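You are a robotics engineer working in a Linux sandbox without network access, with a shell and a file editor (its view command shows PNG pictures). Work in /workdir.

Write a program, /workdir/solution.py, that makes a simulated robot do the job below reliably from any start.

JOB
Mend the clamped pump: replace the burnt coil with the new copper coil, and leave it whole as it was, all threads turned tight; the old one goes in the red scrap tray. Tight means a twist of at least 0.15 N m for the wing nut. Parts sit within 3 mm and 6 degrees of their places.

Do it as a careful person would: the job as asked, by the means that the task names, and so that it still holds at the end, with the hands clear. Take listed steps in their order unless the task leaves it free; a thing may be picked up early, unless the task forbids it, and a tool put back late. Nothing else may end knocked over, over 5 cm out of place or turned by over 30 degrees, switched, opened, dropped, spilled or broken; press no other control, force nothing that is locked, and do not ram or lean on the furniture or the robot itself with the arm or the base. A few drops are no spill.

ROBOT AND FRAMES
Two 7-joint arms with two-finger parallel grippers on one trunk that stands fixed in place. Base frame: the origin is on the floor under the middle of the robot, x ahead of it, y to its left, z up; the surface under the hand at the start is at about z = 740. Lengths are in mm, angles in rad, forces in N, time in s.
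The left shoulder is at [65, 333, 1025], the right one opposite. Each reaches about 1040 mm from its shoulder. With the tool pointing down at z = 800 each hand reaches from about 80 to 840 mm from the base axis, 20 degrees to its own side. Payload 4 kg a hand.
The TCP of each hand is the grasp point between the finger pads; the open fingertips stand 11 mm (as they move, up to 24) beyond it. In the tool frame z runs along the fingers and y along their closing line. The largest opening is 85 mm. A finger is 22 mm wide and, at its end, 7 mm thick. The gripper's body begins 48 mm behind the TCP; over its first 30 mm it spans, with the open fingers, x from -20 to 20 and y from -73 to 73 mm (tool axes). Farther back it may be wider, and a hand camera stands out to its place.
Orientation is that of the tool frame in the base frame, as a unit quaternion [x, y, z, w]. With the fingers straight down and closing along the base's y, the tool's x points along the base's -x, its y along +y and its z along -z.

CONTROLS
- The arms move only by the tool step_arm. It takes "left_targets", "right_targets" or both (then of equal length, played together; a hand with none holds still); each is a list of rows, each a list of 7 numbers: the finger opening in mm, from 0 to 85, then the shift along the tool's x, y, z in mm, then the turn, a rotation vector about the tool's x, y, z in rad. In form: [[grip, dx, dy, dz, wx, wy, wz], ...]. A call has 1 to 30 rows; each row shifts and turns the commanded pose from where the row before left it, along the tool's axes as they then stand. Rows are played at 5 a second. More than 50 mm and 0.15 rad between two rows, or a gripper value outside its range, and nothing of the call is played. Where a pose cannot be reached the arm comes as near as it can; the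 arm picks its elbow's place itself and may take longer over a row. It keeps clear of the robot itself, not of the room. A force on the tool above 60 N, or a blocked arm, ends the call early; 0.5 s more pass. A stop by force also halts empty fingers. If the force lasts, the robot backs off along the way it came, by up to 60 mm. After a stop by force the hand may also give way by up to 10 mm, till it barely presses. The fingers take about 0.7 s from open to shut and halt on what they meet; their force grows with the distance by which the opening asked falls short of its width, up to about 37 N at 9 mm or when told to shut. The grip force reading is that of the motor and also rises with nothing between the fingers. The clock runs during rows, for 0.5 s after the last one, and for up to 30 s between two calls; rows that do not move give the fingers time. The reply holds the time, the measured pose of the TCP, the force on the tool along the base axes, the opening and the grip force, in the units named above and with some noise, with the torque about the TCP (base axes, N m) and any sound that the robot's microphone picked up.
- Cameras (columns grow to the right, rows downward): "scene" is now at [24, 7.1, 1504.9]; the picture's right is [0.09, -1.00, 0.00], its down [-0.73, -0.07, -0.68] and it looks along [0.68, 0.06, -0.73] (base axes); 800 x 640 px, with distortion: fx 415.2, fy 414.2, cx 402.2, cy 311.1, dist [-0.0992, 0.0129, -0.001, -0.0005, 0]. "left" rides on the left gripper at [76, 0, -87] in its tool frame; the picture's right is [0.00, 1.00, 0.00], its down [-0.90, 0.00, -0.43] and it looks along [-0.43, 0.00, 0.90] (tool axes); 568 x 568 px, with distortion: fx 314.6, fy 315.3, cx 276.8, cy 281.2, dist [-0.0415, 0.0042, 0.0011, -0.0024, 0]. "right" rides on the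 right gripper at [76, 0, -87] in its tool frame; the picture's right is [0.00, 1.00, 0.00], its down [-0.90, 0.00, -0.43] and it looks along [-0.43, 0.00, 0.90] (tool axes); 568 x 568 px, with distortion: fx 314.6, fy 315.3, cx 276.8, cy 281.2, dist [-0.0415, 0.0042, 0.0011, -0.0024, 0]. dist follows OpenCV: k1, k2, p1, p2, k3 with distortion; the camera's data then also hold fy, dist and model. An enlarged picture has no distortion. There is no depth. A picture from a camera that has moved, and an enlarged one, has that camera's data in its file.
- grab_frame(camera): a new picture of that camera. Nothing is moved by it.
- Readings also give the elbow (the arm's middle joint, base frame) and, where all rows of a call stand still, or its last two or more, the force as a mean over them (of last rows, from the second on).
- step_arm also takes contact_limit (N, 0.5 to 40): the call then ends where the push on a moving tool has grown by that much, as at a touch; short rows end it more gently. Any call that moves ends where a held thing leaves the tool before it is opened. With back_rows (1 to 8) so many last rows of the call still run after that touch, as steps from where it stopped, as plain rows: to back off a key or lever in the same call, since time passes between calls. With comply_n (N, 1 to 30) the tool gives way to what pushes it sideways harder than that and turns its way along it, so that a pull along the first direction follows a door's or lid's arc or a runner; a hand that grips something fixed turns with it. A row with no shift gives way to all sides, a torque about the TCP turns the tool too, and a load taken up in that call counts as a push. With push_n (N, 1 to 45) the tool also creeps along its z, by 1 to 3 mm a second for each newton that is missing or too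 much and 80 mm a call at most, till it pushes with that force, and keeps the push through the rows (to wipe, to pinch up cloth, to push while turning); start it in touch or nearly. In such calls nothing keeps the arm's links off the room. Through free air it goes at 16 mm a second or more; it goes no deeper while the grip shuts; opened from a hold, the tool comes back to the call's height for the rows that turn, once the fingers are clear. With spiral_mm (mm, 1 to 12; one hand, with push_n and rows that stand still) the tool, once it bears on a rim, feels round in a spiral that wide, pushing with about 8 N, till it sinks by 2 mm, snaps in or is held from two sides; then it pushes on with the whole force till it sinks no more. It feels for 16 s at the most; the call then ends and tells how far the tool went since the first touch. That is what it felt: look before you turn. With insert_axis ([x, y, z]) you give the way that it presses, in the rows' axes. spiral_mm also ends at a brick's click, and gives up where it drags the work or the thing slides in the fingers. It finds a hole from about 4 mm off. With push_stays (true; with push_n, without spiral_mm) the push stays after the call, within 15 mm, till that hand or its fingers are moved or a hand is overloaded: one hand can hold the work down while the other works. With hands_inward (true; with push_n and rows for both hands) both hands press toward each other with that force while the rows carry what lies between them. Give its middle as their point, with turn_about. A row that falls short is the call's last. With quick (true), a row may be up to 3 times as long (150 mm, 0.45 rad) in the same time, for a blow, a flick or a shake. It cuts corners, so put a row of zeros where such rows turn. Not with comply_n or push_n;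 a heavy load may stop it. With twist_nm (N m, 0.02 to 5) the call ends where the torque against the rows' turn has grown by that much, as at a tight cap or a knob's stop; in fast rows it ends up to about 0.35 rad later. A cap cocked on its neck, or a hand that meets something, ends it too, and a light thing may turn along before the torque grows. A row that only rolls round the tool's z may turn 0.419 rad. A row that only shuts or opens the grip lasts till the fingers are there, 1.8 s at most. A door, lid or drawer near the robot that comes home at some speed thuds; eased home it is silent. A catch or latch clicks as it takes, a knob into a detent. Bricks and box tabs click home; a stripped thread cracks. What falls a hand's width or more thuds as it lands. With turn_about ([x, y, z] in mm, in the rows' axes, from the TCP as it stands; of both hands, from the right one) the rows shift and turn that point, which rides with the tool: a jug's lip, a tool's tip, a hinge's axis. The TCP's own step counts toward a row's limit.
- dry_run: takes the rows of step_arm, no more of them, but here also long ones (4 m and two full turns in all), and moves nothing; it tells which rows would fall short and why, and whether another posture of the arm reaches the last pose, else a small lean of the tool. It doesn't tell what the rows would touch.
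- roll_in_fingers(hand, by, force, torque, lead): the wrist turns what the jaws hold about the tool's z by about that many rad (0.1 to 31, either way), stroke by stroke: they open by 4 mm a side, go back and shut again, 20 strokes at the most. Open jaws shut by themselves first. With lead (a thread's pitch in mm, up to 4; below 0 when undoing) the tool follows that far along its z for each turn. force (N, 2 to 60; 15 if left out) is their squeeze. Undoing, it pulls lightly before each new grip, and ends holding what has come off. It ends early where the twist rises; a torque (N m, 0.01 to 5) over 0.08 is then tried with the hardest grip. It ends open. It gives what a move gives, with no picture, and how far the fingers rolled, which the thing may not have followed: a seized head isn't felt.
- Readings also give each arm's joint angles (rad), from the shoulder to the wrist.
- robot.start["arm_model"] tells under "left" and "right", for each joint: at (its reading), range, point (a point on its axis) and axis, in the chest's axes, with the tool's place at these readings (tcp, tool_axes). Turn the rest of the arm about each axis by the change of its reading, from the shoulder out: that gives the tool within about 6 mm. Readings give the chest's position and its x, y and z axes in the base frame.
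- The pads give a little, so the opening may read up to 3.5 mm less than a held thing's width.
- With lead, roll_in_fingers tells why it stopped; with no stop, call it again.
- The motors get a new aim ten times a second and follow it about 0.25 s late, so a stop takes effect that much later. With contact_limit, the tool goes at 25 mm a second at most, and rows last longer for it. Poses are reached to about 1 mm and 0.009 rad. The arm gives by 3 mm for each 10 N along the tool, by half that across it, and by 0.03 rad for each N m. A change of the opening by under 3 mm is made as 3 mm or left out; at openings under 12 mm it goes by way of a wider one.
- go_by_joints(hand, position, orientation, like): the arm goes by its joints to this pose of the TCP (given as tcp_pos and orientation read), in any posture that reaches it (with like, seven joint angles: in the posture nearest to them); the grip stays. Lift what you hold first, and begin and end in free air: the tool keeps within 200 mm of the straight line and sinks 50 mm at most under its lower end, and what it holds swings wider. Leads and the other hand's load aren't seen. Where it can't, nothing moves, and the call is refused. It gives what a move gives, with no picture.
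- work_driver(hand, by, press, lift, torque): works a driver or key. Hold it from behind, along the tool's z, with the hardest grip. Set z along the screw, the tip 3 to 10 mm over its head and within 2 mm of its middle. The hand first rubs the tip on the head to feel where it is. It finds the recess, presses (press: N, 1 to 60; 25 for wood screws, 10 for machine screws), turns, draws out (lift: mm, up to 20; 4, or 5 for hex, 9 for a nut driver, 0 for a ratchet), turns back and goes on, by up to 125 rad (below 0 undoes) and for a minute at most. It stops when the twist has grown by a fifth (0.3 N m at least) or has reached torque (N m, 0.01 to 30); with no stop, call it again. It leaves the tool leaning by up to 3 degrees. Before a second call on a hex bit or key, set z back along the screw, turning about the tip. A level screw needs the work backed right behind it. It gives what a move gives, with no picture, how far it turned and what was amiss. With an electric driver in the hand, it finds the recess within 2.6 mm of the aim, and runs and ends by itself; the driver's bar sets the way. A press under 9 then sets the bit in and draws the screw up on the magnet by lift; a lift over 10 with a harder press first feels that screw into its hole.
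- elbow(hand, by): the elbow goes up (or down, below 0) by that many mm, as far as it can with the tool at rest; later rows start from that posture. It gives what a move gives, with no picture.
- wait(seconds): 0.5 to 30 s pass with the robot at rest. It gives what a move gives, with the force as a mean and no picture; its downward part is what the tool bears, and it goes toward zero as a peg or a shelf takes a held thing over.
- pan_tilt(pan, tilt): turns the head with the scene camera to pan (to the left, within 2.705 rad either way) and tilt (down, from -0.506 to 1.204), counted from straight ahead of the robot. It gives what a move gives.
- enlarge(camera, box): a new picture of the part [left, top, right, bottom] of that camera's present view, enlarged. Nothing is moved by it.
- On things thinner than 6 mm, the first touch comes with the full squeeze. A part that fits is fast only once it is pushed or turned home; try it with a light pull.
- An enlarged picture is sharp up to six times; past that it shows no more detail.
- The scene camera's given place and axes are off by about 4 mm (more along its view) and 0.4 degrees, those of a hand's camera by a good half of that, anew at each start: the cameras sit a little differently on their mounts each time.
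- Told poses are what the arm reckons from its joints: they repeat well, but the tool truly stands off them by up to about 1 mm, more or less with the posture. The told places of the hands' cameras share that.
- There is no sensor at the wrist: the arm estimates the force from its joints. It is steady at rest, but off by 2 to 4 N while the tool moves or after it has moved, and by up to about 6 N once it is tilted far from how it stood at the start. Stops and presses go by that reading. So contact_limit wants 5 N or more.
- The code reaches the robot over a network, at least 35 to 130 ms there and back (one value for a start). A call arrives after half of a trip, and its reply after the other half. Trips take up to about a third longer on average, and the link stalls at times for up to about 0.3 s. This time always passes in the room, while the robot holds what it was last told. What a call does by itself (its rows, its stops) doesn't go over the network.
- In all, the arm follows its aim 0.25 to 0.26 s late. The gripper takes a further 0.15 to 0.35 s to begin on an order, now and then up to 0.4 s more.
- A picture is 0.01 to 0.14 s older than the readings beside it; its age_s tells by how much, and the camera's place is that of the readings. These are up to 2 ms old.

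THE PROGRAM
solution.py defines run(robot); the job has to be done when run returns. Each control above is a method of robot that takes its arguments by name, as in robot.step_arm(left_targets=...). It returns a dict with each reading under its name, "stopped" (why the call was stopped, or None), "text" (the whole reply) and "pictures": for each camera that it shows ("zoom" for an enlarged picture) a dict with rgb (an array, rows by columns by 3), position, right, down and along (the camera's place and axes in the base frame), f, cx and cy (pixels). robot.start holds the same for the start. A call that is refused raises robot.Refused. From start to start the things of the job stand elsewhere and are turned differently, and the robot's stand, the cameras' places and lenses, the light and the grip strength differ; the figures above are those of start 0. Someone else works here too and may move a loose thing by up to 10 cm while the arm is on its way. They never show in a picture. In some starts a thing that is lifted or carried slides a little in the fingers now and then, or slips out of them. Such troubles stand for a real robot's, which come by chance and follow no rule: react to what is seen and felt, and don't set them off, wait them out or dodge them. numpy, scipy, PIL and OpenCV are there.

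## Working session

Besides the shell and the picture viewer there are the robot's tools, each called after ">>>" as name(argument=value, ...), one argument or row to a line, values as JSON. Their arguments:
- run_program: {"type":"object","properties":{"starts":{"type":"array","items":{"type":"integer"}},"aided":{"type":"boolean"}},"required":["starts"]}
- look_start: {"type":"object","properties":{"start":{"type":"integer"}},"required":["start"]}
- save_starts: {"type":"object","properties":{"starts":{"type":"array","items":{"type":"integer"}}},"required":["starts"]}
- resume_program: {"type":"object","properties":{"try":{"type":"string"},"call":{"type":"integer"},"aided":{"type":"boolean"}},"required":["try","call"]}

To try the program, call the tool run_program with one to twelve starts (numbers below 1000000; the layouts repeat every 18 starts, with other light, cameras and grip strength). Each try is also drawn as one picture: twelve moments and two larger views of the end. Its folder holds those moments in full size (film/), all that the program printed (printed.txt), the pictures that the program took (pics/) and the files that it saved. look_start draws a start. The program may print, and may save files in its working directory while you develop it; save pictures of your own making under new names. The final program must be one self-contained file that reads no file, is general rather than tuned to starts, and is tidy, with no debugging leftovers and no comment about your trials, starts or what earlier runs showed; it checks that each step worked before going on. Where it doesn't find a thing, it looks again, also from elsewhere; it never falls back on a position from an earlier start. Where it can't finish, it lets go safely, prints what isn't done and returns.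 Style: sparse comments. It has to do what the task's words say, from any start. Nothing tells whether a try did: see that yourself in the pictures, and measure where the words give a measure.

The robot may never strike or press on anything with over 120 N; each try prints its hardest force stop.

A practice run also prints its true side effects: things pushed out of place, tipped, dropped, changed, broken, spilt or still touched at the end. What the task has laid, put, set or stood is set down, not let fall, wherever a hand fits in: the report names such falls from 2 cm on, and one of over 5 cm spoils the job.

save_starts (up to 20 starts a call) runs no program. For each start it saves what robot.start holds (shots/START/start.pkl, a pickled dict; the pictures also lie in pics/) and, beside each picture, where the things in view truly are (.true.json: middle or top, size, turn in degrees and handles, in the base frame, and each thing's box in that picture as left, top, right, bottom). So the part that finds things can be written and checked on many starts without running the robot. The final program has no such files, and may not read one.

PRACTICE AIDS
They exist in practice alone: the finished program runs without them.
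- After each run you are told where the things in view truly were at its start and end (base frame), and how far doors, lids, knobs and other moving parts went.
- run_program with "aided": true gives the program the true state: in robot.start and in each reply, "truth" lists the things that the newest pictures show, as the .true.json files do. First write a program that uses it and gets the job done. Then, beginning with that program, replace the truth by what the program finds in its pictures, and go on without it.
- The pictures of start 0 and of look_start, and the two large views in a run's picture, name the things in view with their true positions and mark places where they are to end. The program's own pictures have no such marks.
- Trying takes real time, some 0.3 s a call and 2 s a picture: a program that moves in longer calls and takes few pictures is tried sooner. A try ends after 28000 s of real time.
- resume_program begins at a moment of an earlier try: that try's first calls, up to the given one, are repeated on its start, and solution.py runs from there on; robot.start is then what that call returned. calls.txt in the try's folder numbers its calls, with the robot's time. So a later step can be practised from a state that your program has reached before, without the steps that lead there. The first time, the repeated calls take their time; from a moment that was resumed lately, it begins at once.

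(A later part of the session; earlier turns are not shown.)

```bash
cd /workdir; cat src/3_arm.py; cat dev/log.py; cat mk.sh; cat dev/sub.py dev/lib.py dev/lg.sh
```

```text
# -------------------------------------------------------------------- arms

UPPER_ARM, FOREARM, WRIST, REACH = 420.8, 314.3, 309.5, 730.0
HAND_CAMERA = frame((76, 0, -87), np.c_[Y, (-0.902, 0, -0.431), (-0.431, 0, 0.902)])
STILL = [np.zeros(6)]


class Failure(Exception):
    """The job can't go on."""


class Mishap(Exception):
    """A step went wrong in a way that another attempt may mend."""


class Arm:
    def __init__(self, robot, side):
        self.robot, self.side, self.sign = robot, side, 1 if side == 'left' else -1
        base = robot.start['arm_model'][side]['point'][0]
        self.shoulder = np.array(robot.start['chest position']) + [base[0], base[1], 0]
        self.camera, self.calibrated = Camera(robot, side), False
        self.opening, self.load, self.resting = 85.0, None, False
        self.read(robot.start)

    def read(self, reply):
        axes = Rotation.from_quat(reply[self.side + '_orientation']).as_matrix()
        self.pose = frame(reply[self.side + '_tcp_pos'], axes)
        self.camera.pose = self.pose @ HAND_CAMERA
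        self.width, self.moment = reply[self.side + '_grip_width'], np.array(reply[self.side + '_moment'])
        self.joints = np.array(reply[self.side + '_joint angles'])
        if self.load:
            self.load.pose = self.pose @ self.load.in_hand
            if self.width < 0.5 * self.load.grip.width:
                part, self.load = self.load, None
                part.place = None
                raise Mishap(f'the {part.name} slipped out of the fingers')

    def body(self):
        return hand_shape(round(min(self.width, 85)), False), self.pose

    def wrist(self, pose):
        return pose[:3, 3] - WRIST * pose[:3, 2] - self.shoulder

    def bearing(self, pose):
        return np.arctan2(*self.wrist(pose)[1::-1])

    def posture(self, pose):
        """The joint angles for a pose with the elbow up, or None where there are none."""
        wrist, bearing, tool = self.wrist(pose), self.bearing(pose), pose[:3, 2]
        span = norm(wrist)
        if not 290 < span < REACH:
            return None
        bend = np.arccos((span ** 2 - UPPER_ARM ** 2 - FOREARM ** 2) / (2 * UPPER_ARM * FOREARM))
        lift = np.arccos(wrist[2] / span) - np.arctan2(FOREARM * np.sin(bend), UPPER_ARM + FOREARM * np.cos(bend))
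        ahead, hinge = np.array([[np.cos(bearing), np.sin(bearing), 0], [-np.sin(bearing), np.cos(bearing), 0]])
        forearm = ahead * np.sin(lift + bend) + Z * np.cos(lift + bend)
        pivot = unit(np.cross(forearm, tool))
        swivel, nod = angle_about(forearm, hinge, pivot), np.arccos(forearm @ tool)
        roll = angle_about(tool, pivot, -pose[:3, 1])
        if abs(swivel) > 1.7 or not 0.3 < nod < 1.97 or abs(roll) > 2.85:
            return None
        return np.array([-self.sign * bearing, lift, 0, bend, self.sign * swivel, nod, self.sign * roll])

    def within_reach(self, pose):
        """The pose, drawn level toward the shoulder as far as it has to be."""
        wrist = self.wrist(pose)
        excess = norm(wrist[:2]) - np.sqrt(max((REACH - 2) ** 2 - wrist[2] ** 2, 0))
        return frame(-max(excess, 0) * unit(wrist * [1, 1, 0])) @ pose

    def toward(self, pose, vector):
        """The pose shifted by as much of the vector as stays within reach."""
        for share in np.linspace(1, 0, 41):
            if norm(self.wrist(pose) + share * vector) < REACH:
                break
        return frame(share * vector) @ pose

    def play(self, rows, **options):
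        """Play rows of shifts and turns; tells why they were cut short, if they were."""
        for i in range(0, len(rows), 30):
            targets = [[float(v) for v in (self.opening, *row)] for row in rows[i:i + 30]]
            reply = self.robot.step_arm(**{self.side + '_targets': targets}, **options)
            self.read(reply)
            if reply['stopped']:
                return reply['stopped']
        return None

    def rows_to(self, target, step):
        """A straight way to a pose, turning round the way that the wrist allows."""
        axes, shift = self.pose[:3, :3], target[:3, 3] - self.pose[:3, 3]
        normal = np.cross(axes[:, 2], target[:3, 2])
        swing = unit(normal) * np.arctan2(norm(normal), axes[:, 2] @ target[:3, 2])
        roll = angle_about(target[:3, 2], turn(swing) @ axes[:, 0], target[:3, 0])
        joints = self.posture(target)
        if joints is not None:
            wanted = self.sign * (joints[6] - self.joints[6]) + self.bearing(self.pose) - self.bearing(target)
            roll = wanted + wrap(roll - wanted)
        count = int(max(1, np.ceil(norm(shift) / step), np.ceil((norm(swing) + abs(roll)) / 0.145)))
        way = [turn(swing * t) @ axes @ turn(Z * roll * t) for t in np.linspace(0, 1, count + 1)]
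        return [np.r_[a.T @ shift / count, rotvec(a.T @ b)] for a, b in zip(way, way[1:])]

    def rows_by(self, vector, step):
        count = int(max(1, np.ceil(norm(vector) / step)))
        return [np.r_[vector @ self.pose[:3, :3] / count, 0, 0, 0]] * count

    @staticmethod
    def rows_round(angle, step=0.4):
        count = int(max(1, np.ceil(abs(angle) / step)))
        return [np.r_[0, 0, 0, 0, 0, angle / count]] * count

    def error(self, target):
        """How far the tool is from a pose, counting a turn by what it does to a held part."""
        return norm(target[:3, 3] - self.pose[:3, 3]) + 30 * norm(rotvec(inv(self.pose) @ target))

    def move(self, target, step=40.0, **options):
        self.resting = False
        if self.play(self.rows_to(target, step), **options):
            raise Mishap(f'the {self.side} hand met something on its way')

    def settle(self, target, tolerance=0.7, **options):
        for _ in range(4):
            if self.error(target) > tolerance:
                self.move(target, 10.0, **options)
        if self.error(target) > 5:
            raise Mishap(f'the {self.side} hand fell short of its aim')

    def open_to(self, opening):
        if opening != self.opening:
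            self.opening, self.load = opening, None
            self.play(STILL)

    def jump(self, target):
        """Go by the joints, high in free air, so that the elbow ends up."""
        joints = self.posture(target)
        self.resting = False
        self.read(self.robot.go_by_joints(
            hand=self.side, position=target[:3, 3].tolist(), like=None if joints is None else joints.tolist(),
            orientation=Rotation.from_matrix(target[:3, :3]).as_quat().tolist()))

    def facing(self, point, roll):
        """The upright tool pose at a point with the wrist rolled so far from its middle."""
        return frame(point, downward(self.bearing(frame(point, downward(0))) + PI - roll))


# ==== dev logging
import traceback, time as _time
np.set_printoptions(precision=1, suppress=True, linewidth=220)
_S = dict(t=0, n=0, truth=[], calls=0, depth=0)
def _ps(p): return 'None' if p is None else '%s y%.1f l%.1f' % (p[:3, 3], np.degrees(heading(p)), np.degrees(lean(p)))
def _log(*a): print('%4d %6.1f' % (_S['calls'], _S['t']), ' ' * _S['depth'], *a, flush=True)
_NAMES = {'cover': 'volute cover', 'new coil': 'new copper coil', 'scrap tray': 'red scrap tray'}
def _tr(part):
    out = [t for t in _S['truth'] if t['name'] == _NAMES.get(part.name, part.name) and 'centre' in t]
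    if not out or part.pose is None: return ''
    t = min(out, key=lambda t: norm(np.array(t['centre']) - part.middle))
    return 'TRUE %s foot %s y%s t%s' % (t['centre'][:2], t['foot_top_z'][0], t['yaw'] + 90, t['tilt'])
class _Robot:
    def __init__(s, r): s._r = r; s.start = r.start; s.Refused = r.Refused
    def __getattr__(s, n):
        f = getattr(s._r, n)
        def g(**k):
            rep = f(**k); _S['calls'] += 1
            _S['t'] = rep.get('time_s', _S['t']); _S['truth'] = rep.get('truth', _S['truth'])
            extra = [l for l in rep['text'].split('\n') if l.startswith(('sound', 'heard', 'micro')) or 'thud' in l or 'crack' in l or 'click' in l]
            if rep.get('stopped') or extra: _log('  stop:', (rep.get('stopped') or '')[:90], extra or '', [l for l in rep['text'].split('\n') if 'first touch' in l] or '')
            return rep
        return g
def _draw(shot, shape, pose, others, text):
    im = shot.rgb.copy()
    for u, v in shot.outline(shape, pose, others)[1]: cv2.circle(im, (int(round(u)), int(round(v))), 1, (0, 255, 0), -1)
    cv2.putText(im, text, (4, 34), 0, 0.7, (255, 255, 0), 2)
    cv2.imwrite('v%04d.jpg' % _S['calls'], im[..., ::-1], [1, 80])
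_match = match
def match(shot, shape, poses, shifts, step, play, others=(), axes=np.eye(3), keep=4):
    t = _time.process_time()
    m, p = _match(shot, shape, poses, shifts, step, play, others, axes, keep)
    name = next((k for k, v in globals().items() if v is shape), 'PUMP')
    _log('  match %s %.2f (tint %.2f)' % (name, m, shot.tint_share(shape, p, others)), _ps(p), 'cpu %.1f' % (_time.process_time() - t))
    _draw(shot, shape, p, others, '%s %.2f' % (name, m))
    return m, p
def _wrap(name, after=None):
    f = getattr(Job, name)
    def g(self, *a, **k):
        words = [x.name if isinstance(x, Part) else x.side if isinstance(x, Arm) else x for x in a if isinstance(x, (Part, Arm, str, int, float))]
        if after is None: _log(name, *words)
        _S['depth'] += 1
        try: r = f(self, *a, **k)
        finally: _S['depth'] -= 1
        if after: _log(name, *words, '->', *after(self, r, *a))
        return r
    setattr(Job, name, g)
for _n in ('deliver', 'search', 'take', 'set_down', 'insert', 'unscrew', 'start_thread', 'tighten', 'tell_coils'): _wrap(_n)
_wrap('calibrate', lambda s, r, arm: (_ps(s.pump), arm.camera.mount[:3, 3], rotvec(arm.camera.mount) * 1000))
_wrap('refit_pump', lambda s, r, *a: (_ps(s.pump),))
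_wrap('look', lambda s, r, arm, part: (r, _ps(part.pose), _tr(part)))
_wrap('look_at_load', lambda s, r, arm: (r, 'slid', (arm.load.in_hand @ arm.load.grip.pose)[:3, 3], np.degrees(rotvec(arm.load.in_hand @ arm.load.grip.pose)), _ps(arm.load.pose), _tr(arm.load)))
_wrap('lower', lambda s, r, arm, goal, lim: ('gap %.1f' % r, 'off', (arm.load.pose - goal)[:2, 3], _tr(arm.load)))
_wrap('feel_in', lambda s, r, arm, goal: ('gap %.1f' % r, 'off', (arm.load.pose - goal)[:2, 3], _tr(arm.load)))
_wrap('shut_on', lambda s, r, arm, part, grip: (arm.width, arm.pose[:3, 3], 'j', arm.joints, _tr(part)))
_wrap('turn_nut', lambda s, r, arm, *a: ('%.2f' % arm.load.unscrewed, 'w', arm.width, 'Mz %.2f' % arm.moment[2], arm.pose[:3, 3], _tr(arm.load)))
_wrap('comes_off', lambda s, r, arm: (r, arm.pose[:3, 3]))
_wrap('let_go', lambda s, r, arm, place: ('Mz %.2f' % arm.moment[2],))
_wrap('plan', lambda s, r, part, goals: (len(goals), r and (r[0].side, 'w', r[1].width, 'tool', (part.pose @ r[1].pose)[:3, 2], (part.pose @ r[1].pose)[:3, 0])))
_run = run
def run(robot):
    try: _run(_Robot(robot))
    except Exception: traceback.print_exc(); print(traceback.format_exc())
    _log('END')
#!/bin/bash
cd /workdir
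if [ "$1" = final ]; then cat src/*.py > solution.py; else cat src/*.py dev/log.py $1 > solution.py; fi
python3 -c "import runpy; runpy.run_path('solution.py')" && wc -l solution.py
def sub(f,a,b):
    f='/workdir/src/'+{1:'1_shapes.py',2:'2_vision.py',3:'3_arm.py',4:'4_job.py'}[f] if isinstance(f,int) else f
    s=open(f).read(); assert s.count(a)==1,(s.count(a),a); open(f,'w').write(s.replace(a,b))
def cut(f,a,b,new):
    f='/workdir/src/'+{1:'1_shapes.py',2:'2_vision.py',3:'3_arm.py',4:'4_job.py'}[f] if isinstance(f,int) else f
    s=open(f).read(); assert s.count(a)==1,(s.count(a),a); i=s.index(a); j=s.index(b,i+1) if b else len(s); open(f,'w').write(s[:i]+new+s[j:])
import glob, json, time, pickle, sys
for _f in sorted(glob.glob('/workdir/src/*.py')): exec(compile(open(_f).read(), _f, 'exec'))
np.set_printoptions(precision=2, suppress=True, linewidth=200)
def load(n):
    n = n[:-4] if n.endswith('.png') else n
    d = json.load(open(n + '.json'))
    d = {k: (np.array(v) if isinstance(v, list) else v) for k, v in d.items()}
    d['rgb'] = cv2.imread(n + '.png')[..., ::-1].copy()
    return d
def und(c):
    if 'dist' not in c: return c
    K=np.array([[c['f'],0,c['cx']],[0,c['fy'],c['cy']],[0,0,1]]);K2=K.copy();K2[1,1]=c['f']
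    return dict(c,rgb=cv2.undistort(c['rgb'],K,np.array(c['dist']),None,K2))
def draw(shot, things, text=''):
    im = shot.rgb.copy()
    for k, (shape, pose) in enumerate(things):
        _, uv, _ = shot.outline(shape, pose, things[:k] + things[k+1:], 4000)
        for u, v in uv: cv2.circle(im, (int(round(u)), int(round(v))), 0 if shot.scale(pose[:3,3]) < 3 else 1, [(0,255,0),(255,0,255),(0,255,255),(255,255,0)][k % 4], -1)
    cv2.putText(im, text, (4, 16), 0, 0.5, (255, 255, 0), 1)
    return im
def sheet(ims, cols=3, out='/tmp/m.png', size=None):
    if size: ims = [cv2.resize(i, (size, size * i.shape[0] // i.shape[1]), interpolation=cv2.INTER_AREA) for i in ims]
    h = max(i.shape[0] for i in ims); w = max(i.shape[1] for i in ims)
    ims = [np.pad(i, ((0, h - i.shape[0]), (0, w - i.shape[1]), (0, 0))) for i in ims]
    ims += [np.zeros_like(ims[0])] * (-len(ims) % cols)
    cv2.imwrite(out, np.vstack([np.hstack(ims[i:i + cols]) for i in range(0, len(ims), cols)])[..., ::-1])
def ps(p): return '%s yaw %.1f lean %.1f' % (p[:3, 3], np.degrees(heading(p)), np.degrees(lean(p)))
#!/bin/bash
sed -e 's/stop: stopped in row [0-9]* (\(left\|right\) hand): /stop: /' -e 's/the force on the tool changed by as much as was asked.*/contact/' -e 's/it sank and bears again, or is held from two sides; the comm[a-z]*/sank/' -e 's/the \(left\|right\) tool went since the first touch//' -e 's/ cpu [0-9.]*//' -e 's/array//g' -e 's/  */ /g' /workdir/runs/$1*/printed.txt | cut -c1-190
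```

```bash
cd /workdir; sed -n 1,330p src/4_job.py
```

```text
# ------------------------------------------------------------------- parts

BENCH_LEVEL = 740.0
THREAD_PITCH, THREAD_TURNS, WING = 1.0, 6.1, 3.2
STROKE_END = 1.7
SEEN, ATTEMPTS = 0.4, 10
ON_BENCH = (4, 4, 0.2, 0.002, 0.002, 0.1)


class Grip:
    """A way to hold a part: the pads meet it at a height, and their tips reach on by depth."""

    def __init__(self, width, opening, height, depth, yaw, pitch=0.0):
        axes = downward(yaw, pitch)
        self.width, self.opening, self.point = width, opening, Z * height
        self.pose = frame(self.point - axes[:, 2] * (fingertip(width) - depth), axes)


class Part:
    """A loose thing. Its seat is in the pump's frame, and entry is how far above that it first meets the pump."""

    def __init__(self, name, shape, tints, seat=None, entry=0.0, grips=(), turns=(0,), body=None):
        self.name, self.shape, self.body, self.tints = name, shape, body or shape, tints
        self.seat, self.entry, self.grips, self.turns = frame(seat or (0, 0, 0)), entry, grips, turns
        self.place = 'seat' if seat else None
        self.pose = self.in_hand = self.grip = None
        self.unscrewed = 0.0

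    @property
    def middle(self):
        return apply(self.pose, self.shape.middle)


ALONG_X, ALONG_Y = (PI / 2, -PI / 2), (0.0, PI)
COIL_GRIPS = [Grip(width, width + 18, 19, 5, yaw, pitch) for width, yaws in ((38, ALONG_X), (34, ALONG_Y))
              for yaw in yaws for pitch in (0, -0.2, 0.2, -0.4, 0.4)]
NUT_GRIPS = [Grip(WING, 18, 14, 2.8, yaw) for yaw in ALONG_Y]
COVER_GRIPS = [Grip(28, 50, 34, 8, yaw) for yaw in ALONG_X + ALONG_Y]
HOUSING_GRIPS = [Grip(56, 75, 27, 9, yaw) for yaw in ALONG_X]
BRIDGE_GRIPS = [Grip(34, 56, 4.5, 3, yaw) for yaw in ALONG_X]


# --------------------------------------------------------------------- job

class Job:
    def __init__(self, robot):
        self.robot = robot
        self.arms = [Arm(robot, 'left'), Arm(robot, 'right')]
        self.scene = Camera(robot, 'scene')
        self.nuts = [Part('wing nut', NUT, ['pale'], (0, STUD_Y * s, 118), 9, NUT_GRIPS, (0, PI)) for s in BOTH]
        self.cover = Part('cover', COVER, ['pale'], (0, 0, 112), 15, COVER_GRIPS)
        self.housing = Part('rotor housing', HOUSING, ['dark'], (0, 0, 73), 31, HOUSING_GRIPS)
        self.bridge = Part('terminal bridge', BRIDGE, ['blue'], (0, 0, 62), 28, BRIDGE_GRIPS)
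        self.burnt = Part('burnt coil', BURNT_COIL, ['dark'], (0, -LEG_Y, 24), 66, COIL_GRIPS)
        self.sound = Part('sound coil', COIL, ['red'], (0, LEG_Y, 24))
        self.new = Part('new coil', COIL, ['red'], None, 66, COIL_GRIPS, (0, PI))
        self.tray = Part('scrap tray', TRAY, ['red'], body=TRAY_WALLS)
        self.parts = [*self.nuts, self.cover, self.housing, self.bridge, self.burnt, self.sound, self.new, self.tray]
        self.pump = self.bare = self.clutter = None
        self.level = BENCH_LEVEL
        self.assemblies = {}

    # ---- what is where

    def assembly(self, without=None):
        """The stand with the parts that sit on it, as one shape; the nuts are left out."""
        seated = [p for p in self.parts if p.place == 'seat' and p is not without and p not in self.nuts]
        key = tuple((p.name, p.seat[1, 3]) for p in seated)
        if key not in self.assemblies:
            self.assemblies[key] = joined([(STAND, np.eye(4))] + [(p.shape, p.seat) for p in seated])
        return self.assemblies[key]

    def loose(self, without=None):
        return [(p.body, p.pose) for p in self.parts if p is not without and p.pose is not None
                and p.place is not None and (p.place != 'seat' or p in self.nuts)]

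    def others(self, part=None):
        return self.loose(part) + ([] if self.pump is None else [(self.assembly(part), self.pump)])

    def set_pump(self, pose):
        self.pump = pose
        for part in self.parts:
            if part.place == 'seat' and (part not in self.nuts or part.pose is None):
                part.pose = pose @ part.seat

    def over_pump(self, pose):
        return (np.abs(apply(inv(self.pump), pose[:3, 3])[:2]) < (55, 85)).all()

    def shot(self, arm, point=None, radius=None):
        return arm.camera.shot(point, radius, [arm.body()])

    # ---- seeing

    def hunt(self, camera, blockers, part, around=None):
        """Look closely at the patches of a part's colour; its pose, where one of them is the part."""
        wide = camera.shot(blockers=blockers)
        height = self.level + part.shape.middle[2]
        plan = Plan(wide, height)
        mask = np.any([tinted(plan.rgb, tint) for tint in part.tints], 0)
        points = np.c_[Plan.POINTS[mask], np.full(mask.sum(), height)]
        mask[mask] = ~wide.blocked(points, self.others(part))
        places = plan.patches(mask, 1.2 * part.shape.radius, 0.08)
        if around is not None:
            places.sort(key=lambda place: norm(place - around[:2]))
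        step = max(1.5, part.shape.radius / 20)
        turns = np.arange(0, PI if part in (*self.nuts, self.new, self.burnt, self.tray) else 2 * PI,
                          2 * step / part.shape.radius)
        for place in places[:10]:
            shot = camera.shot(np.r_[place, height], 1.6 * part.shape.radius + 25, blockers)
            poses = [frame((*place, self.level), turn(Z * angle)) for angle in turns]
            shifts = grid(0.5 * part.shape.radius + 15, step)
            merit, pose = match(shot, part.shape, poses, shifts, step, ON_BENCH, self.others(part), keep=5)
            if merit > SEEN:
                return pose
        return None

    def vantages(self, around):
        """Bring a camera to one place after another from which the bench around a point shows."""
        for offset in ((0, 0), (-120, 160), (-120, -160), (60, 220), (60, -220), (-220, 0), (-60, 380), (-60, -380)):
            point = np.array([around[0] + offset[0], around[1] + offset[1], self.level + 270])
            arm = min(self.arms, key=lambda a: norm(point - a.shoulder) - 60 * (not a.resting))
            if arm.load or not any(a.load for a in self.arms):
                self.bring(arm)
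                self.travel(arm, arm.within_reach(arm.facing(point, 0.0 if offset == (0, 0) else 1.2 * arm.sign)))
                yield arm.camera, [arm.body()]

    def search(self, part):
        """Find a part that isn't where it was thought to be."""
        around = self.pump[:3, 3] if part.pose is None else part.pose[:3, 3]
        part.place = None
        for camera, blockers in self.vantages(around):
            pose = self.hunt(camera, blockers, part, around)
            if pose is not None:
                part.pose, part.place = pose, 'bench'
                return
        raise Failure(f'the {part.name} is nowhere to be seen')

    def find_pump(self):
        shape = self.assembly()
        plan = Plan(self.scene.shot(), self.level + 10)
        for place in sorted(plan.patches(tinted(plan.rgb, 'blue'), 130, 0.08), key=norm)[:10]:
            shot = self.scene.shot(np.r_[place, self.level + 60], 170)
            poses = [frame((*place, self.level), turn(Z * angle)) for angle in np.arange(0, 2 * PI, PI / 30)]
            merit, pose = match(shot, shape, poses, grid(65, 3.5), 3.5, (5, 5, 2, 0.003, 0.003, 0.1), keep=6)
            if merit > SEEN:
                return pose
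        return None

    def survey(self):
        for arm in self.arms:
            self.rest(arm)
        pan, tilt = self.robot.start['head pan, tilt']
        for swing in (0, 0.5, -0.5, 1.0, -1.0):
            if swing:
                self.robot.pan_tilt(pan=pan + swing, tilt=tilt)
            pose = self.find_pump()
            if pose is not None:
                break
        else:
            raise Failure('the pump is nowhere to be seen')
        self.set_pump(pose)
        for part in (self.tray, self.new):
            part.pose = self.hunt(self.scene, [], part, self.pump[:3, 3])
            part.place = None if part.pose is None else 'bench'
        wide = self.scene.shot()
        plan = Plan(wide, self.level)
        self.bare = cv2.medianBlur(plan.bare(self.pump[:3, 3] - 150 * X).astype(np.uint8), 3)
        self.clutter = (self.bare == 0) & plan.shown & (norm(Plan.POINTS - self.pump[:2, 3], axis=2) < 550)
        points = np.c_[Plan.POINTS[self.clutter], np.full(self.clutter.sum(), self.level)]
        self.clutter[self.clutter] = ~wide.blocked(points, self.others())
        for part in (self.tray, self.new):
            if part.place is None:
                self.search(part)

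    def calibrate(self, arm):
        """Learn how the hand's camera sits from views of the pump from all sides."""
        arm.open_to(85.0)
        shape, shots = self.assembly(), []
        middle = apply(self.pump, 85 * Z)
        for roll, pitch in ((1.8, 0), (0, 0), (-1.8, 0), (-2.2, -0.5)):
            tool = arm.facing(middle, roll * arm.sign) @ frame(axes=turn(Y * pitch))
            camera = tool @ HAND_CAMERA
            tool = frame(middle - 250 * camera[:3, 2] - camera[:3, 3]) @ tool
            self.travel(arm, arm.within_reach(raised(tool, max(0, self.headroom(arm, tool)))))
            arm.play(STILL)
            shots.append(self.shot(arm, middle, 125))
            poses = [spun(self.pump, angle) for angle in (0, -0.05, 0.05)]
            merit, pose = match(shots[-1], shape, poses, grid(16, 2), 2, (4, 4, 3, 0.003, 0.003, 0.05), self.loose())
            if merit < 0.8 * SEEN:
                raise Mishap('the pump does not show as it should')
            self.set_pump(pose)
        for shot in shots:
            shot.blockers += self.loose()
        arm.camera.mount, pose = calibrate(shots, shape, self.pump)
        self.set_pump(frame(pose[:3, 3], turn(Z * heading(pose))))
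        self.level, arm.calibrated = pose[2, 3], True

    def refit_pump(self, arm, without=None):
        """The arm's error changes with its posture, so the pump is measured anew before work on it."""
        shot = self.shot(arm, apply(self.pump, 60 * Z), 115)
        shape = self.assembly(without)
        others = self.loose() + ([(without.shape, without.pose)] if without and without.place == 'seat' else [])
        pose = refine(shot, shape, self.pump, (1.5, 1.5, 0.05, 0, 0, 0.003), 2.5, others)
        if agreement(shot, shape, pose, others) > SEEN:
            self.set_pump(frame(np.r_[pose[:2, 3], self.level], pose[:3, :3]))

    def look(self, arm, part):
        """Measure a part from where the hand is; False where it isn't there."""
        turns, shifts, play = np.arange(-0.3, 0.31, 0.075), grid(15, 1.5), ON_BENCH
        if part.place == 'seat':
            self.refit_pump(arm, part)
            turns, shifts, play = [0], grid(3, 1), (1, 1, 0.5, 0.01, 0.01, 0.03)
            if part in self.nuts:
                part.pose = raised(self.pump @ part.seat, THREAD_PITCH * part.unscrewed)
                turns, shifts, play = np.arange(0, PI, 0.08), grid(1, 1), (0.5, 0.5, 0.5, 0.005, 0.005, 0.1)
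        elif part.place == 'bench':
            part.pose = raised(part.pose, self.level - apply(part.pose, part.body.points)[:, 2].min())
        shot = self.shot(arm, part.middle, part.shape.radius + 18)
        merit, pose = match(shot, part.shape, [spun(part.pose, angle) for angle in turns], shifts,
                            1.0 if part.place == 'seat' else 1.5, play, self.others(part))
        if merit > SEEN:
            part.pose = pose
        return merit > SEEN

    def look_at_load(self, arm):
        """Measure how the part lies in the fingers; it may have slid."""
        part, axes = arm.load, arm.pose[:3, :3]
        shot = self.shot(arm, part.middle, part.shape.radius + 12)
        pivot = apply(part.pose, part.grip.point)
        poses = [nudged(part.pose, 0, axes[:, 1] * angle, pivot) for angle in np.arange(-0.3, 0.31, 0.05)]
        shifts = grid(10, 1, axes[:, 0], axes[:, 2])
        merit, pose = match(shot, part.shape, poses, shifts, 1.0, (1, 0.4, 1, 0.01, 0.03, 0.03), (), axes)
        if merit > 0.8 * SEEN:
            part.pose, part.in_hand = pose, inv(arm.pose) @ pose
        return merit > 0.8 * SEEN

    # ---- getting about

    def headroom(self, arm, tool):
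        """How far a tool pose has to be raised for the hand and its load to pass over the pump."""
        things = [(hand_shape(round(min(arm.width, 85))), tool)]
        things += [(arm.load.shape, tool @ arm.load.in_hand)] if arm.load else []
        lowest = min(apply(pose, shape.points)[:, 2].min() for shape, pose in things)
        return self.level + (self.assembly().points[:, 2].max() if self.pump is not None else 200) + 12 - lowest

    def travel(self, arm, target):
        """Go to a pose by a way that leads over all things on the bench."""
        way = [target]
        if apart(arm.pose, target) + 80 * norm(rotvec(inv(arm.pose) @ target)) > 15:
            up, down = (Z * max(0, self.headroom(arm, pose)) for pose in (arm.pose, target))
            way = [arm.toward(arm.pose, up), arm.within_reach(frame(up) @ arm.pose),
                   arm.within_reach(frame(down) @ target), arm.toward(target, down), target]
        for pose in way:
            if arm.error(pose) > 4:
                arm.move(pose, 25.0 if arm.load else 40.0)
        arm.settle(target, 3.0)

    def rise(self, arm):
        if self.pump is not None:
            lift = max(0, self.headroom(arm, arm.pose))
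            self.travel(arm, arm.toward(arm.pose, Z * lift))
            self.travel(arm, arm.within_reach(raised(arm.pose, max(0, self.headroom(arm, arm.pose)) + 70)))

    def rest(self, arm):
        if not arm.resting:
            self.rise(arm)
            arm.jump(arm.facing(np.array([270, 520 * arm.sign, self.level + 340]), 0.0))
            arm.resting = True

    def bring(self, arm):
        """Make an arm ready for work, with the other one out of its way."""
        for other in self.arms:
            if other is not arm:
                self.rest(other)
        if not arm.load and (arm.resting or abs(arm.joints[2]) > 0.7):
            self.rise(arm)
            arm.jump(arm.facing(np.r_[self.pump[:2, 3] - (150, -60 * arm.sign), self.level + 290], 0.0))
        if not arm.calibrated:
            self.calibrate(arm)

    # ---- planning

    def spots(self, part):
        """Costs and poses of free places on the bench."""
        radius = part.shape.radius
        far = norm(Plan.POINTS - self.pump[:2, 3], axis=2)
        free = (cv2.distanceTransform(self.bare, cv2.DIST_L2, 5) * Plan.CELL > radius + 30) & (far > 150 + radius)
        free &= far < 390 - radius
        for shape, pose in self.loose(part):
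            free &= norm(Plan.POINTS - pose[:2, 3], axis=2) > radius + shape.radius + 40
        places = []
        while free.any() and len(places) < 16:
            places.append(Plan.POINTS[free][np.argmin(far[free])])
            free &= norm(Plan.POINTS - places[-1], axis=2) > 55
        return [(norm(place - self.pump[:2, 3]) / 100 + 0.2 * abs(angle),
                 frame((*place, self.level), self.pump[:3, :3] @ turn(Z * angle)))
                for place in places for angle in np.arange(-3, 5) * PI / 4]

    def goals(self, part, place):
        """Costs and poses that would do for a part at a place."""
        if place == 'seat':
            turns = np.arange(8) * PI / 4 if part in self.nuts else part.turns
            return [(0.0, spun(self.pump @ part.seat, angle)) for angle in turns]
        if place == 'tray':
            return [(norm(offset) / 20, self.tray.pose @ frame(offset + TRAY_FLOOR * Z, turn(Z * angle)))
                    for offset in grid(15, 15) for angle in np.arange(12) * PI / 6]
        return self.spots(part)

    def strain(self, arm, part, grip, tool, pose):
        """The cost of holding a part at a pose with the tool at another; infinite where that can't be done."""
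        lift = self.level + STUD_TOP + 10 - pose[2, 3] if self.over_pump(pose) else 45
        stations = [tool, raised(tool, max(lift, 30)), tool @ frame(-45 * Z)]
        postures = [arm.posture(station) for station in stations]
        if tool[2, 2] > -0.55 or any(joints is None for joints in postures):
            return np.inf
        hand = hand_shape(grip.opening)
        points = apply(tool, hand.points)
        room = points[:, 2].min() - self.level + 4
        for shape, at in self.others(part):
            if apart(at, tool) < shape.radius + 130:
                near = norm(points - apply(at, shape.middle), axis=1) < shape.radius + 10
                room = min(room, hand.gap(apply(inv(tool) @ at, shape.points[:1200])),
                           shape.gap(apply(inv(at), points[near])) if near.any() else np.inf)
        if room < 1:
            return np.inf
        low = points[points[:, 2] < self.level + 160]
        cells = np.clip(((low[:, :2] - Plan.POINTS[0, 0]) / Plan.CELL).astype(int), 0, np.array(self.bare.shape) - 1)
        return (max(0, max(norm(arm.wrist(station)) for station in stations) - 705) / 12
```

```bash
cd /workdir; sed -n 331,800p src/4_job.py
```

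```text
                + 2 * max(0, abs(postures[0][6]) - 2.2) + 3 * np.arccos(min(1, -tool[2, 2])) + max(0, 5 - room) / 4
                + 6 * self.clutter[cells[:, 0], cells[:, 1]].sum() / len(points))

    def best_goal(self, arm, part, grip, in_hand, goals, limit=np.inf):
        best = (limit, None)
        for cost, goal in sorted(goals, key=lambda item: item[0]):
            if cost < best[0]:
                cost += self.strain(arm, part, grip, goal @ inv(in_hand), goal)
                best = min(best, (cost, goal), key=lambda item: item[0])
        return best

    def plan(self, part, goals):
        """The arm and the grip that bring a part to one of the goals most easily, or None."""
        starts = [(self.strain(arm, part, grip, part.pose @ grip.pose, part.pose) + arm.resting + 2 * (not arm.calibrated),
                   arm, grip) for arm in self.arms for grip in part.grips]
        least, choice = np.inf, None
        for cost, arm, grip in sorted(starts, key=lambda item: item[0]):
            if cost < least:
                rest, goal = self.best_goal(arm, part, grip, inv(grip.pose), goals, least - cost)
                if goal is not None:
                    least, choice = cost + rest, (arm, grip)
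        return choice

    def relays(self, part, place):
        """The places on the bench from which an arm that serves the goal can take the part."""
        goals = self.goals(part, place)
        arms = [arm for arm in self.arms if any(
            self.best_goal(arm, part, grip, inv(grip.pose), goals)[1] is not None for grip in part.grips)]
        return [(cost, pose) for cost, pose in self.spots(part)
                if any(norm(arm.wrist(frame(pose[:3, 3] + 100 * Z, downward(0)))) < 690 for arm in arms)]

    # ---- handling

    def shut_on(self, arm, part, grip):
        arm.open_to(0.0)
        if abs(arm.width - grip.width) > 2.5:
            arm.open_to(grip.opening)
            arm.play(arm.rows_by(-30 * arm.pose[:3, 2], 10))
            raise Mishap(f'the fingers missed the {part.name}')
        arm.load, part.grip, part.in_hand = part, grip, inv(grip.pose)

    def take(self, arm, part, grip):
        """Look at a part, grip it and lift it; False where it lies so differently that a new plan is due."""
        expected = part.pose
        arm.open_to(grip.opening)
        tool = part.pose @ grip.pose
        self.travel(arm, arm.toward(tool, -70 * tool[:3, 2]))
        if not self.look(arm, part):
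            self.search(part)
            return False
        if part in self.nuts and part.place == 'seat':
            self.unscrew(arm, part)
        else:
            if apart(part.pose, expected) > 12:
                return False
            tool = part.pose @ grip.pose
            arm.settle(tool @ frame(-42 * Z), contact_limit=12)
            arm.move(tool, 8.0, contact_limit=10)
            arm.settle(tool, 1.2, contact_limit=10)
            self.shut_on(arm, part, grip)
        lift = self.level + STUD_TOP + 8 - part.pose[2, 3] if self.over_pump(part.pose) else 20
        part.place = 'hand'
        if arm.play(arm.rows_by(Z * max(lift, 12), 5.0), contact_limit=20):
            raise Mishap(f'the {part.name} caught on something')
        return True

    def lower(self, arm, goal, limit):
        """Let the load down till it bears; tells how far above its goal it then is."""
        arm.play(arm.rows_by(Z * (goal[2, 3] - 4 - arm.load.pose[2, 3]), 2.5), contact_limit=limit)
        return arm.load.pose[2, 3] - goal[2, 3]

    def feel_in(self, arm, goal):
        """Feel round for the way in; tells how far above its goal the load then is."""
        arm.play(STILL * 5, push_n=7, spiral_mm=4, insert_axis=(-Z @ arm.pose[:3, :3]).tolist())
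        return arm.load.pose[2, 3] - goal[2, 3]

    def let_go(self, arm, place):
        part = arm.load
        part.place = place
        arm.open_to(part.grip.opening)
        arm.move(arm.toward(arm.pose, -70 * arm.pose[:3, 2]), 15.0)

    def aim(self, arm, goals):
        part = arm.load
        goal = self.best_goal(arm, part, part.grip, part.in_hand, goals)[1]
        if goal is None:
            raise Mishap(f'the {part.name} cannot be brought to its place in this grip')
        return goal

    def set_down(self, arm, goals, place):
        part = arm.load
        goal = self.aim(arm, goals)
        self.travel(arm, arm.toward(goal @ inv(part.in_hand), Z * (60 if place == 'tray' else 25)))
        self.look_at_load(arm)
        if place == 'tray':
            if not self.look(arm, self.tray):
                self.search(self.tray)
            goal = self.aim(arm, self.goals(part, place))
            self.travel(arm, arm.toward(goal @ inv(part.in_hand), Z * 45))
        arm.settle(raised(goal, 10) @ inv(part.in_hand), 2.0, contact_limit=8)
        if self.lower(arm, goal, 5) > 3 and self.lower(arm, goal, 9) > 5:
            self.bare[norm(Plan.POINTS - goal[:2, 3], axis=2) < 30] = 0
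            raise Mishap(f'something lies where the {part.name} was to go')
        self.let_go(arm, place)
        part.pose = frame(np.r_[part.pose[:2, 3], goal[2, 3]], turn(Z * heading(part.pose)))
        if not self.look(arm, part):
            self.search(part)

    def line_up(self, arm, goal):
        """Bring the load to just above where it enters the pump; gives the goal as it is seen from there."""
        part = arm.load
        seat = inv(self.pump) @ goal
        self.travel(arm, raised(goal, self.level + STUD_TOP + 10 - goal[2, 3]) @ inv(part.in_hand))
        if not self.look_at_load(arm):
            raise Mishap(f'the {part.name} does not show well in the fingers')
        self.refit_pump(arm)
        goal = self.pump @ seat
        arm.settle(raised(goal, part.entry + 5) @ inv(part.in_hand), 0.5, contact_limit=8)
        return goal

    def insert(self, arm):
        part = arm.load
        goal = self.line_up(arm, self.aim(arm, self.goals(part, 'seat')))
        gap = self.lower(arm, goal, 6)
        for _ in range(3):
            if gap > 1.5:
                gap = self.feel_in(arm, goal)
        if gap > 2.5:
            arm.play(arm.rows_by(Z * (part.entry + 10 - gap), 5.0), contact_limit=25)
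            raise Mishap(f'the {part.name} did not go home')
        self.let_go(arm, 'seat')
        part.pose = goal
        if not self.look(arm, part):
            self.search(part)

    # ---- wing nuts

    def grip_wings(self, arm, nut, way):
        """Take a nut on its stud afresh; tells how far the wrist can then turn it that way."""
        pose = frame(np.r_[nut.pose[:2, 3], self.level + nut.seat[2, 3] + THREAD_PITCH * max(nut.unscrewed, 0)],
                     turn(Z * heading(nut.pose)))
        options = [(arm.sign * joints[6], grip) for grip in nut.grips
                   for joints in [arm.posture(pose @ grip.pose)] if joints is not None]
        if not options:
            raise Mishap('a wing nut is out of reach')
        roll, grip = min(options, key=lambda item: way * item[0])
        tool = pose @ grip.pose
        arm.open_to(grip.opening)
        back = sum(row[5] for row in arm.rows_to(tool, 40))
        arm.play(arm.rows_by(Z * (tool[2, 3] + 14 - arm.pose[2, 3]), 20) + STILL + arm.rows_round(back))
        arm.settle(raised(tool, 14), 1.0)
        arm.move(tool, 5.0, contact_limit=10)
        self.shut_on(arm, nut, grip)
        return STROKE_END - way * roll

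    def turn_nut(self, arm, angle, step, **options):
        nut, before = arm.load, arm.pose
        stopped = arm.play(arm.rows_round(angle, step), **options)
        turned = angle_about(-Z, before[:3, 0], arm.pose[:3, 0])
        nut.unscrewed -= (angle / 2 + wrap(turned - angle / 2)) / (2 * PI)
        return stopped

    def comes_off(self, arm):
        """Pull lightly at the held nut."""
        height = arm.pose[2, 3]
        arm.play(arm.rows_by(4 * Z, 2) + STILL)
        return arm.pose[2, 3] - height > 1.8

    def unscrew(self, arm, nut):
        while nut.unscrewed < 2 * THREAD_TURNS:
            room = self.grip_wings(arm, nut, -1)
            start = arm.pose
            self.turn_nut(arm, -room, 0.3)
            nut.pose[:2, 3] = (start[:2, 3] + arm.pose[:2, 3]) / 2
            centre = nut.pose[:2, 3].copy()
            if nut.unscrewed > THREAD_TURNS / 2 and self.comes_off(arm):
                return
            arm.open_to(nut.grip.opening)
            nut.pose[:2, 3] = centre
        raise Failure('a wing nut does not come off')

    def start_thread(self, arm):
        nut = arm.load
        goal = raised(self.pump @ nut.seat, THREAD_PITCH * THREAD_TURNS)
        tool = arm.facing((goal @ inv(nut.in_hand))[:3, 3], -STROKE_END)
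        goal = self.line_up(arm, spun(goal, heading(tool @ nut.in_hand) - heading(goal)))
        if self.lower(arm, goal, 5) > 2 and self.feel_in(arm, goal) > 2 or apart(nut.pose, goal) > 3:
            arm.play(arm.rows_by(12 * Z, 4))
            raise Mishap('a wing nut missed its stud')
        for _ in range(3):
            nut.unscrewed = THREAD_TURNS
            self.turn_nut(arm, PI, 0.2, push_n=4)
            if not self.comes_off(arm):
                nut.place = 'seat'
                return
            arm.play(arm.rows_round(-PI))
            self.lower(arm, goal, 5)
        arm.play(arm.rows_by(12 * Z, 4))
        raise Mishap('the thread of a wing nut does not take')

    def tighten(self, arm, nut):
        """Run a nut down till its wings pry the fully squeezing fingers apart."""
        centre = (self.pump @ nut.seat)[:2, 3]
        while nut.unscrewed > -3:
            arm.open_to(NUT_GRIPS[0].opening)
            nut.pose[:2, 3] = centre
            room = self.grip_wings(arm, nut, 1)
            start, snug = arm.pose, arm.width
            while room > 0.05:
                near = nut.unscrewed < 1
                angle, before = min(room, 0.35 if near else PI / 2), nut.unscrewed
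                self.turn_nut(arm, angle, 0.07 if near else 0.3, twist_nm=0.6)
                room -= max(0.05, 2 * PI * (before - nut.unscrewed))
                if arm.width > snug + 2:
                    self.let_go(arm, 'seat')
                    return
            centre = (start[:2, 3] + arm.pose[:2, 3]) / 2
        raise Failure('a wing nut does not get tight')

    # ---- the whole

    def deliver(self, part, place):
        """Bring a part to a place, by way of the bench where no one grip serves both ends."""
        for _ in range(ATTEMPTS):
            try:
                arm = next((a for a in self.arms if a.load), None)
                if part.place is None:
                    self.search(part)
                if part.place == place:
                    return
                target, goals = place, self.goals(part, place)
                if arm is None:
                    choice = self.plan(part, goals)
                    if choice is None:
                        target, goals = 'bench', self.relays(part, place)
                        choice = self.plan(part, goals)
                    if choice is None:
                        raise Failure(f'no hand can get at the {part.name}')
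                    arm, grip = choice
                    self.bring(arm)
                    if not self.take(arm, part, grip):
                        continue
                if target != 'seat':
                    self.set_down(arm, goals, target)
                elif part in self.nuts:
                    self.start_thread(arm)
                    self.tighten(arm, part)
                else:
                    self.insert(arm)
            except Mishap as mishap:
                print(f'Trying again: {mishap}.')
        raise Failure(f'the {part.name} could not be brought to its place')

    def tell_coils(self):
        """See which of the two bared coils is the burnt one."""
        arm = next(a for a in self.arms if not a.resting)
        self.travel(arm, arm.within_reach(arm.facing(apply(self.pump, 190 * Z), 0.0)))
        shot = self.shot(arm, apply(self.pump, 50 * Z), 70)
        shares = [shot.tint_share(COIL, part.pose, self.others(part)) for part in (self.burnt, self.sound)]
        if shares[0] > shares[1]:
            self.burnt.seat, self.sound.seat = self.sound.seat, self.burnt.seat
            self.set_pump(self.pump)
        self.new.seat = self.burnt.seat

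    def steps(self):
        stack = [self.cover, self.housing, self.bridge]
        move = functools.partial(functools.partial, self.deliver)
        return ([('find the things', self.survey)]
                + [(f'take off the {part.name}', move(part, 'bench')) for part in self.nuts + stack]
                + [('tell which coil is burnt', self.tell_coils), ('scrap the burnt coil', move(self.burnt, 'tray'))]
                + [(f'fit the {part.name}', move(part, 'seat')) for part in [self.new] + stack[::-1] + self.nuts])

    def withdraw(self):
        for arm in self.arms:
            if arm.load:
                self.set_down(arm, self.spots(arm.load), 'bench')
            self.rest(arm)


def run(robot):
    job = Job(robot)
    steps = job.steps()
    try:
        while steps:
            steps[0][1]()
            steps.pop(0)
    except (Failure, Mishap, robot.Refused) as trouble:
        print(f'Stopped: {trouble}. Not done: {"; ".join(name for name, _ in steps)}.')
    job.withdraw()
```

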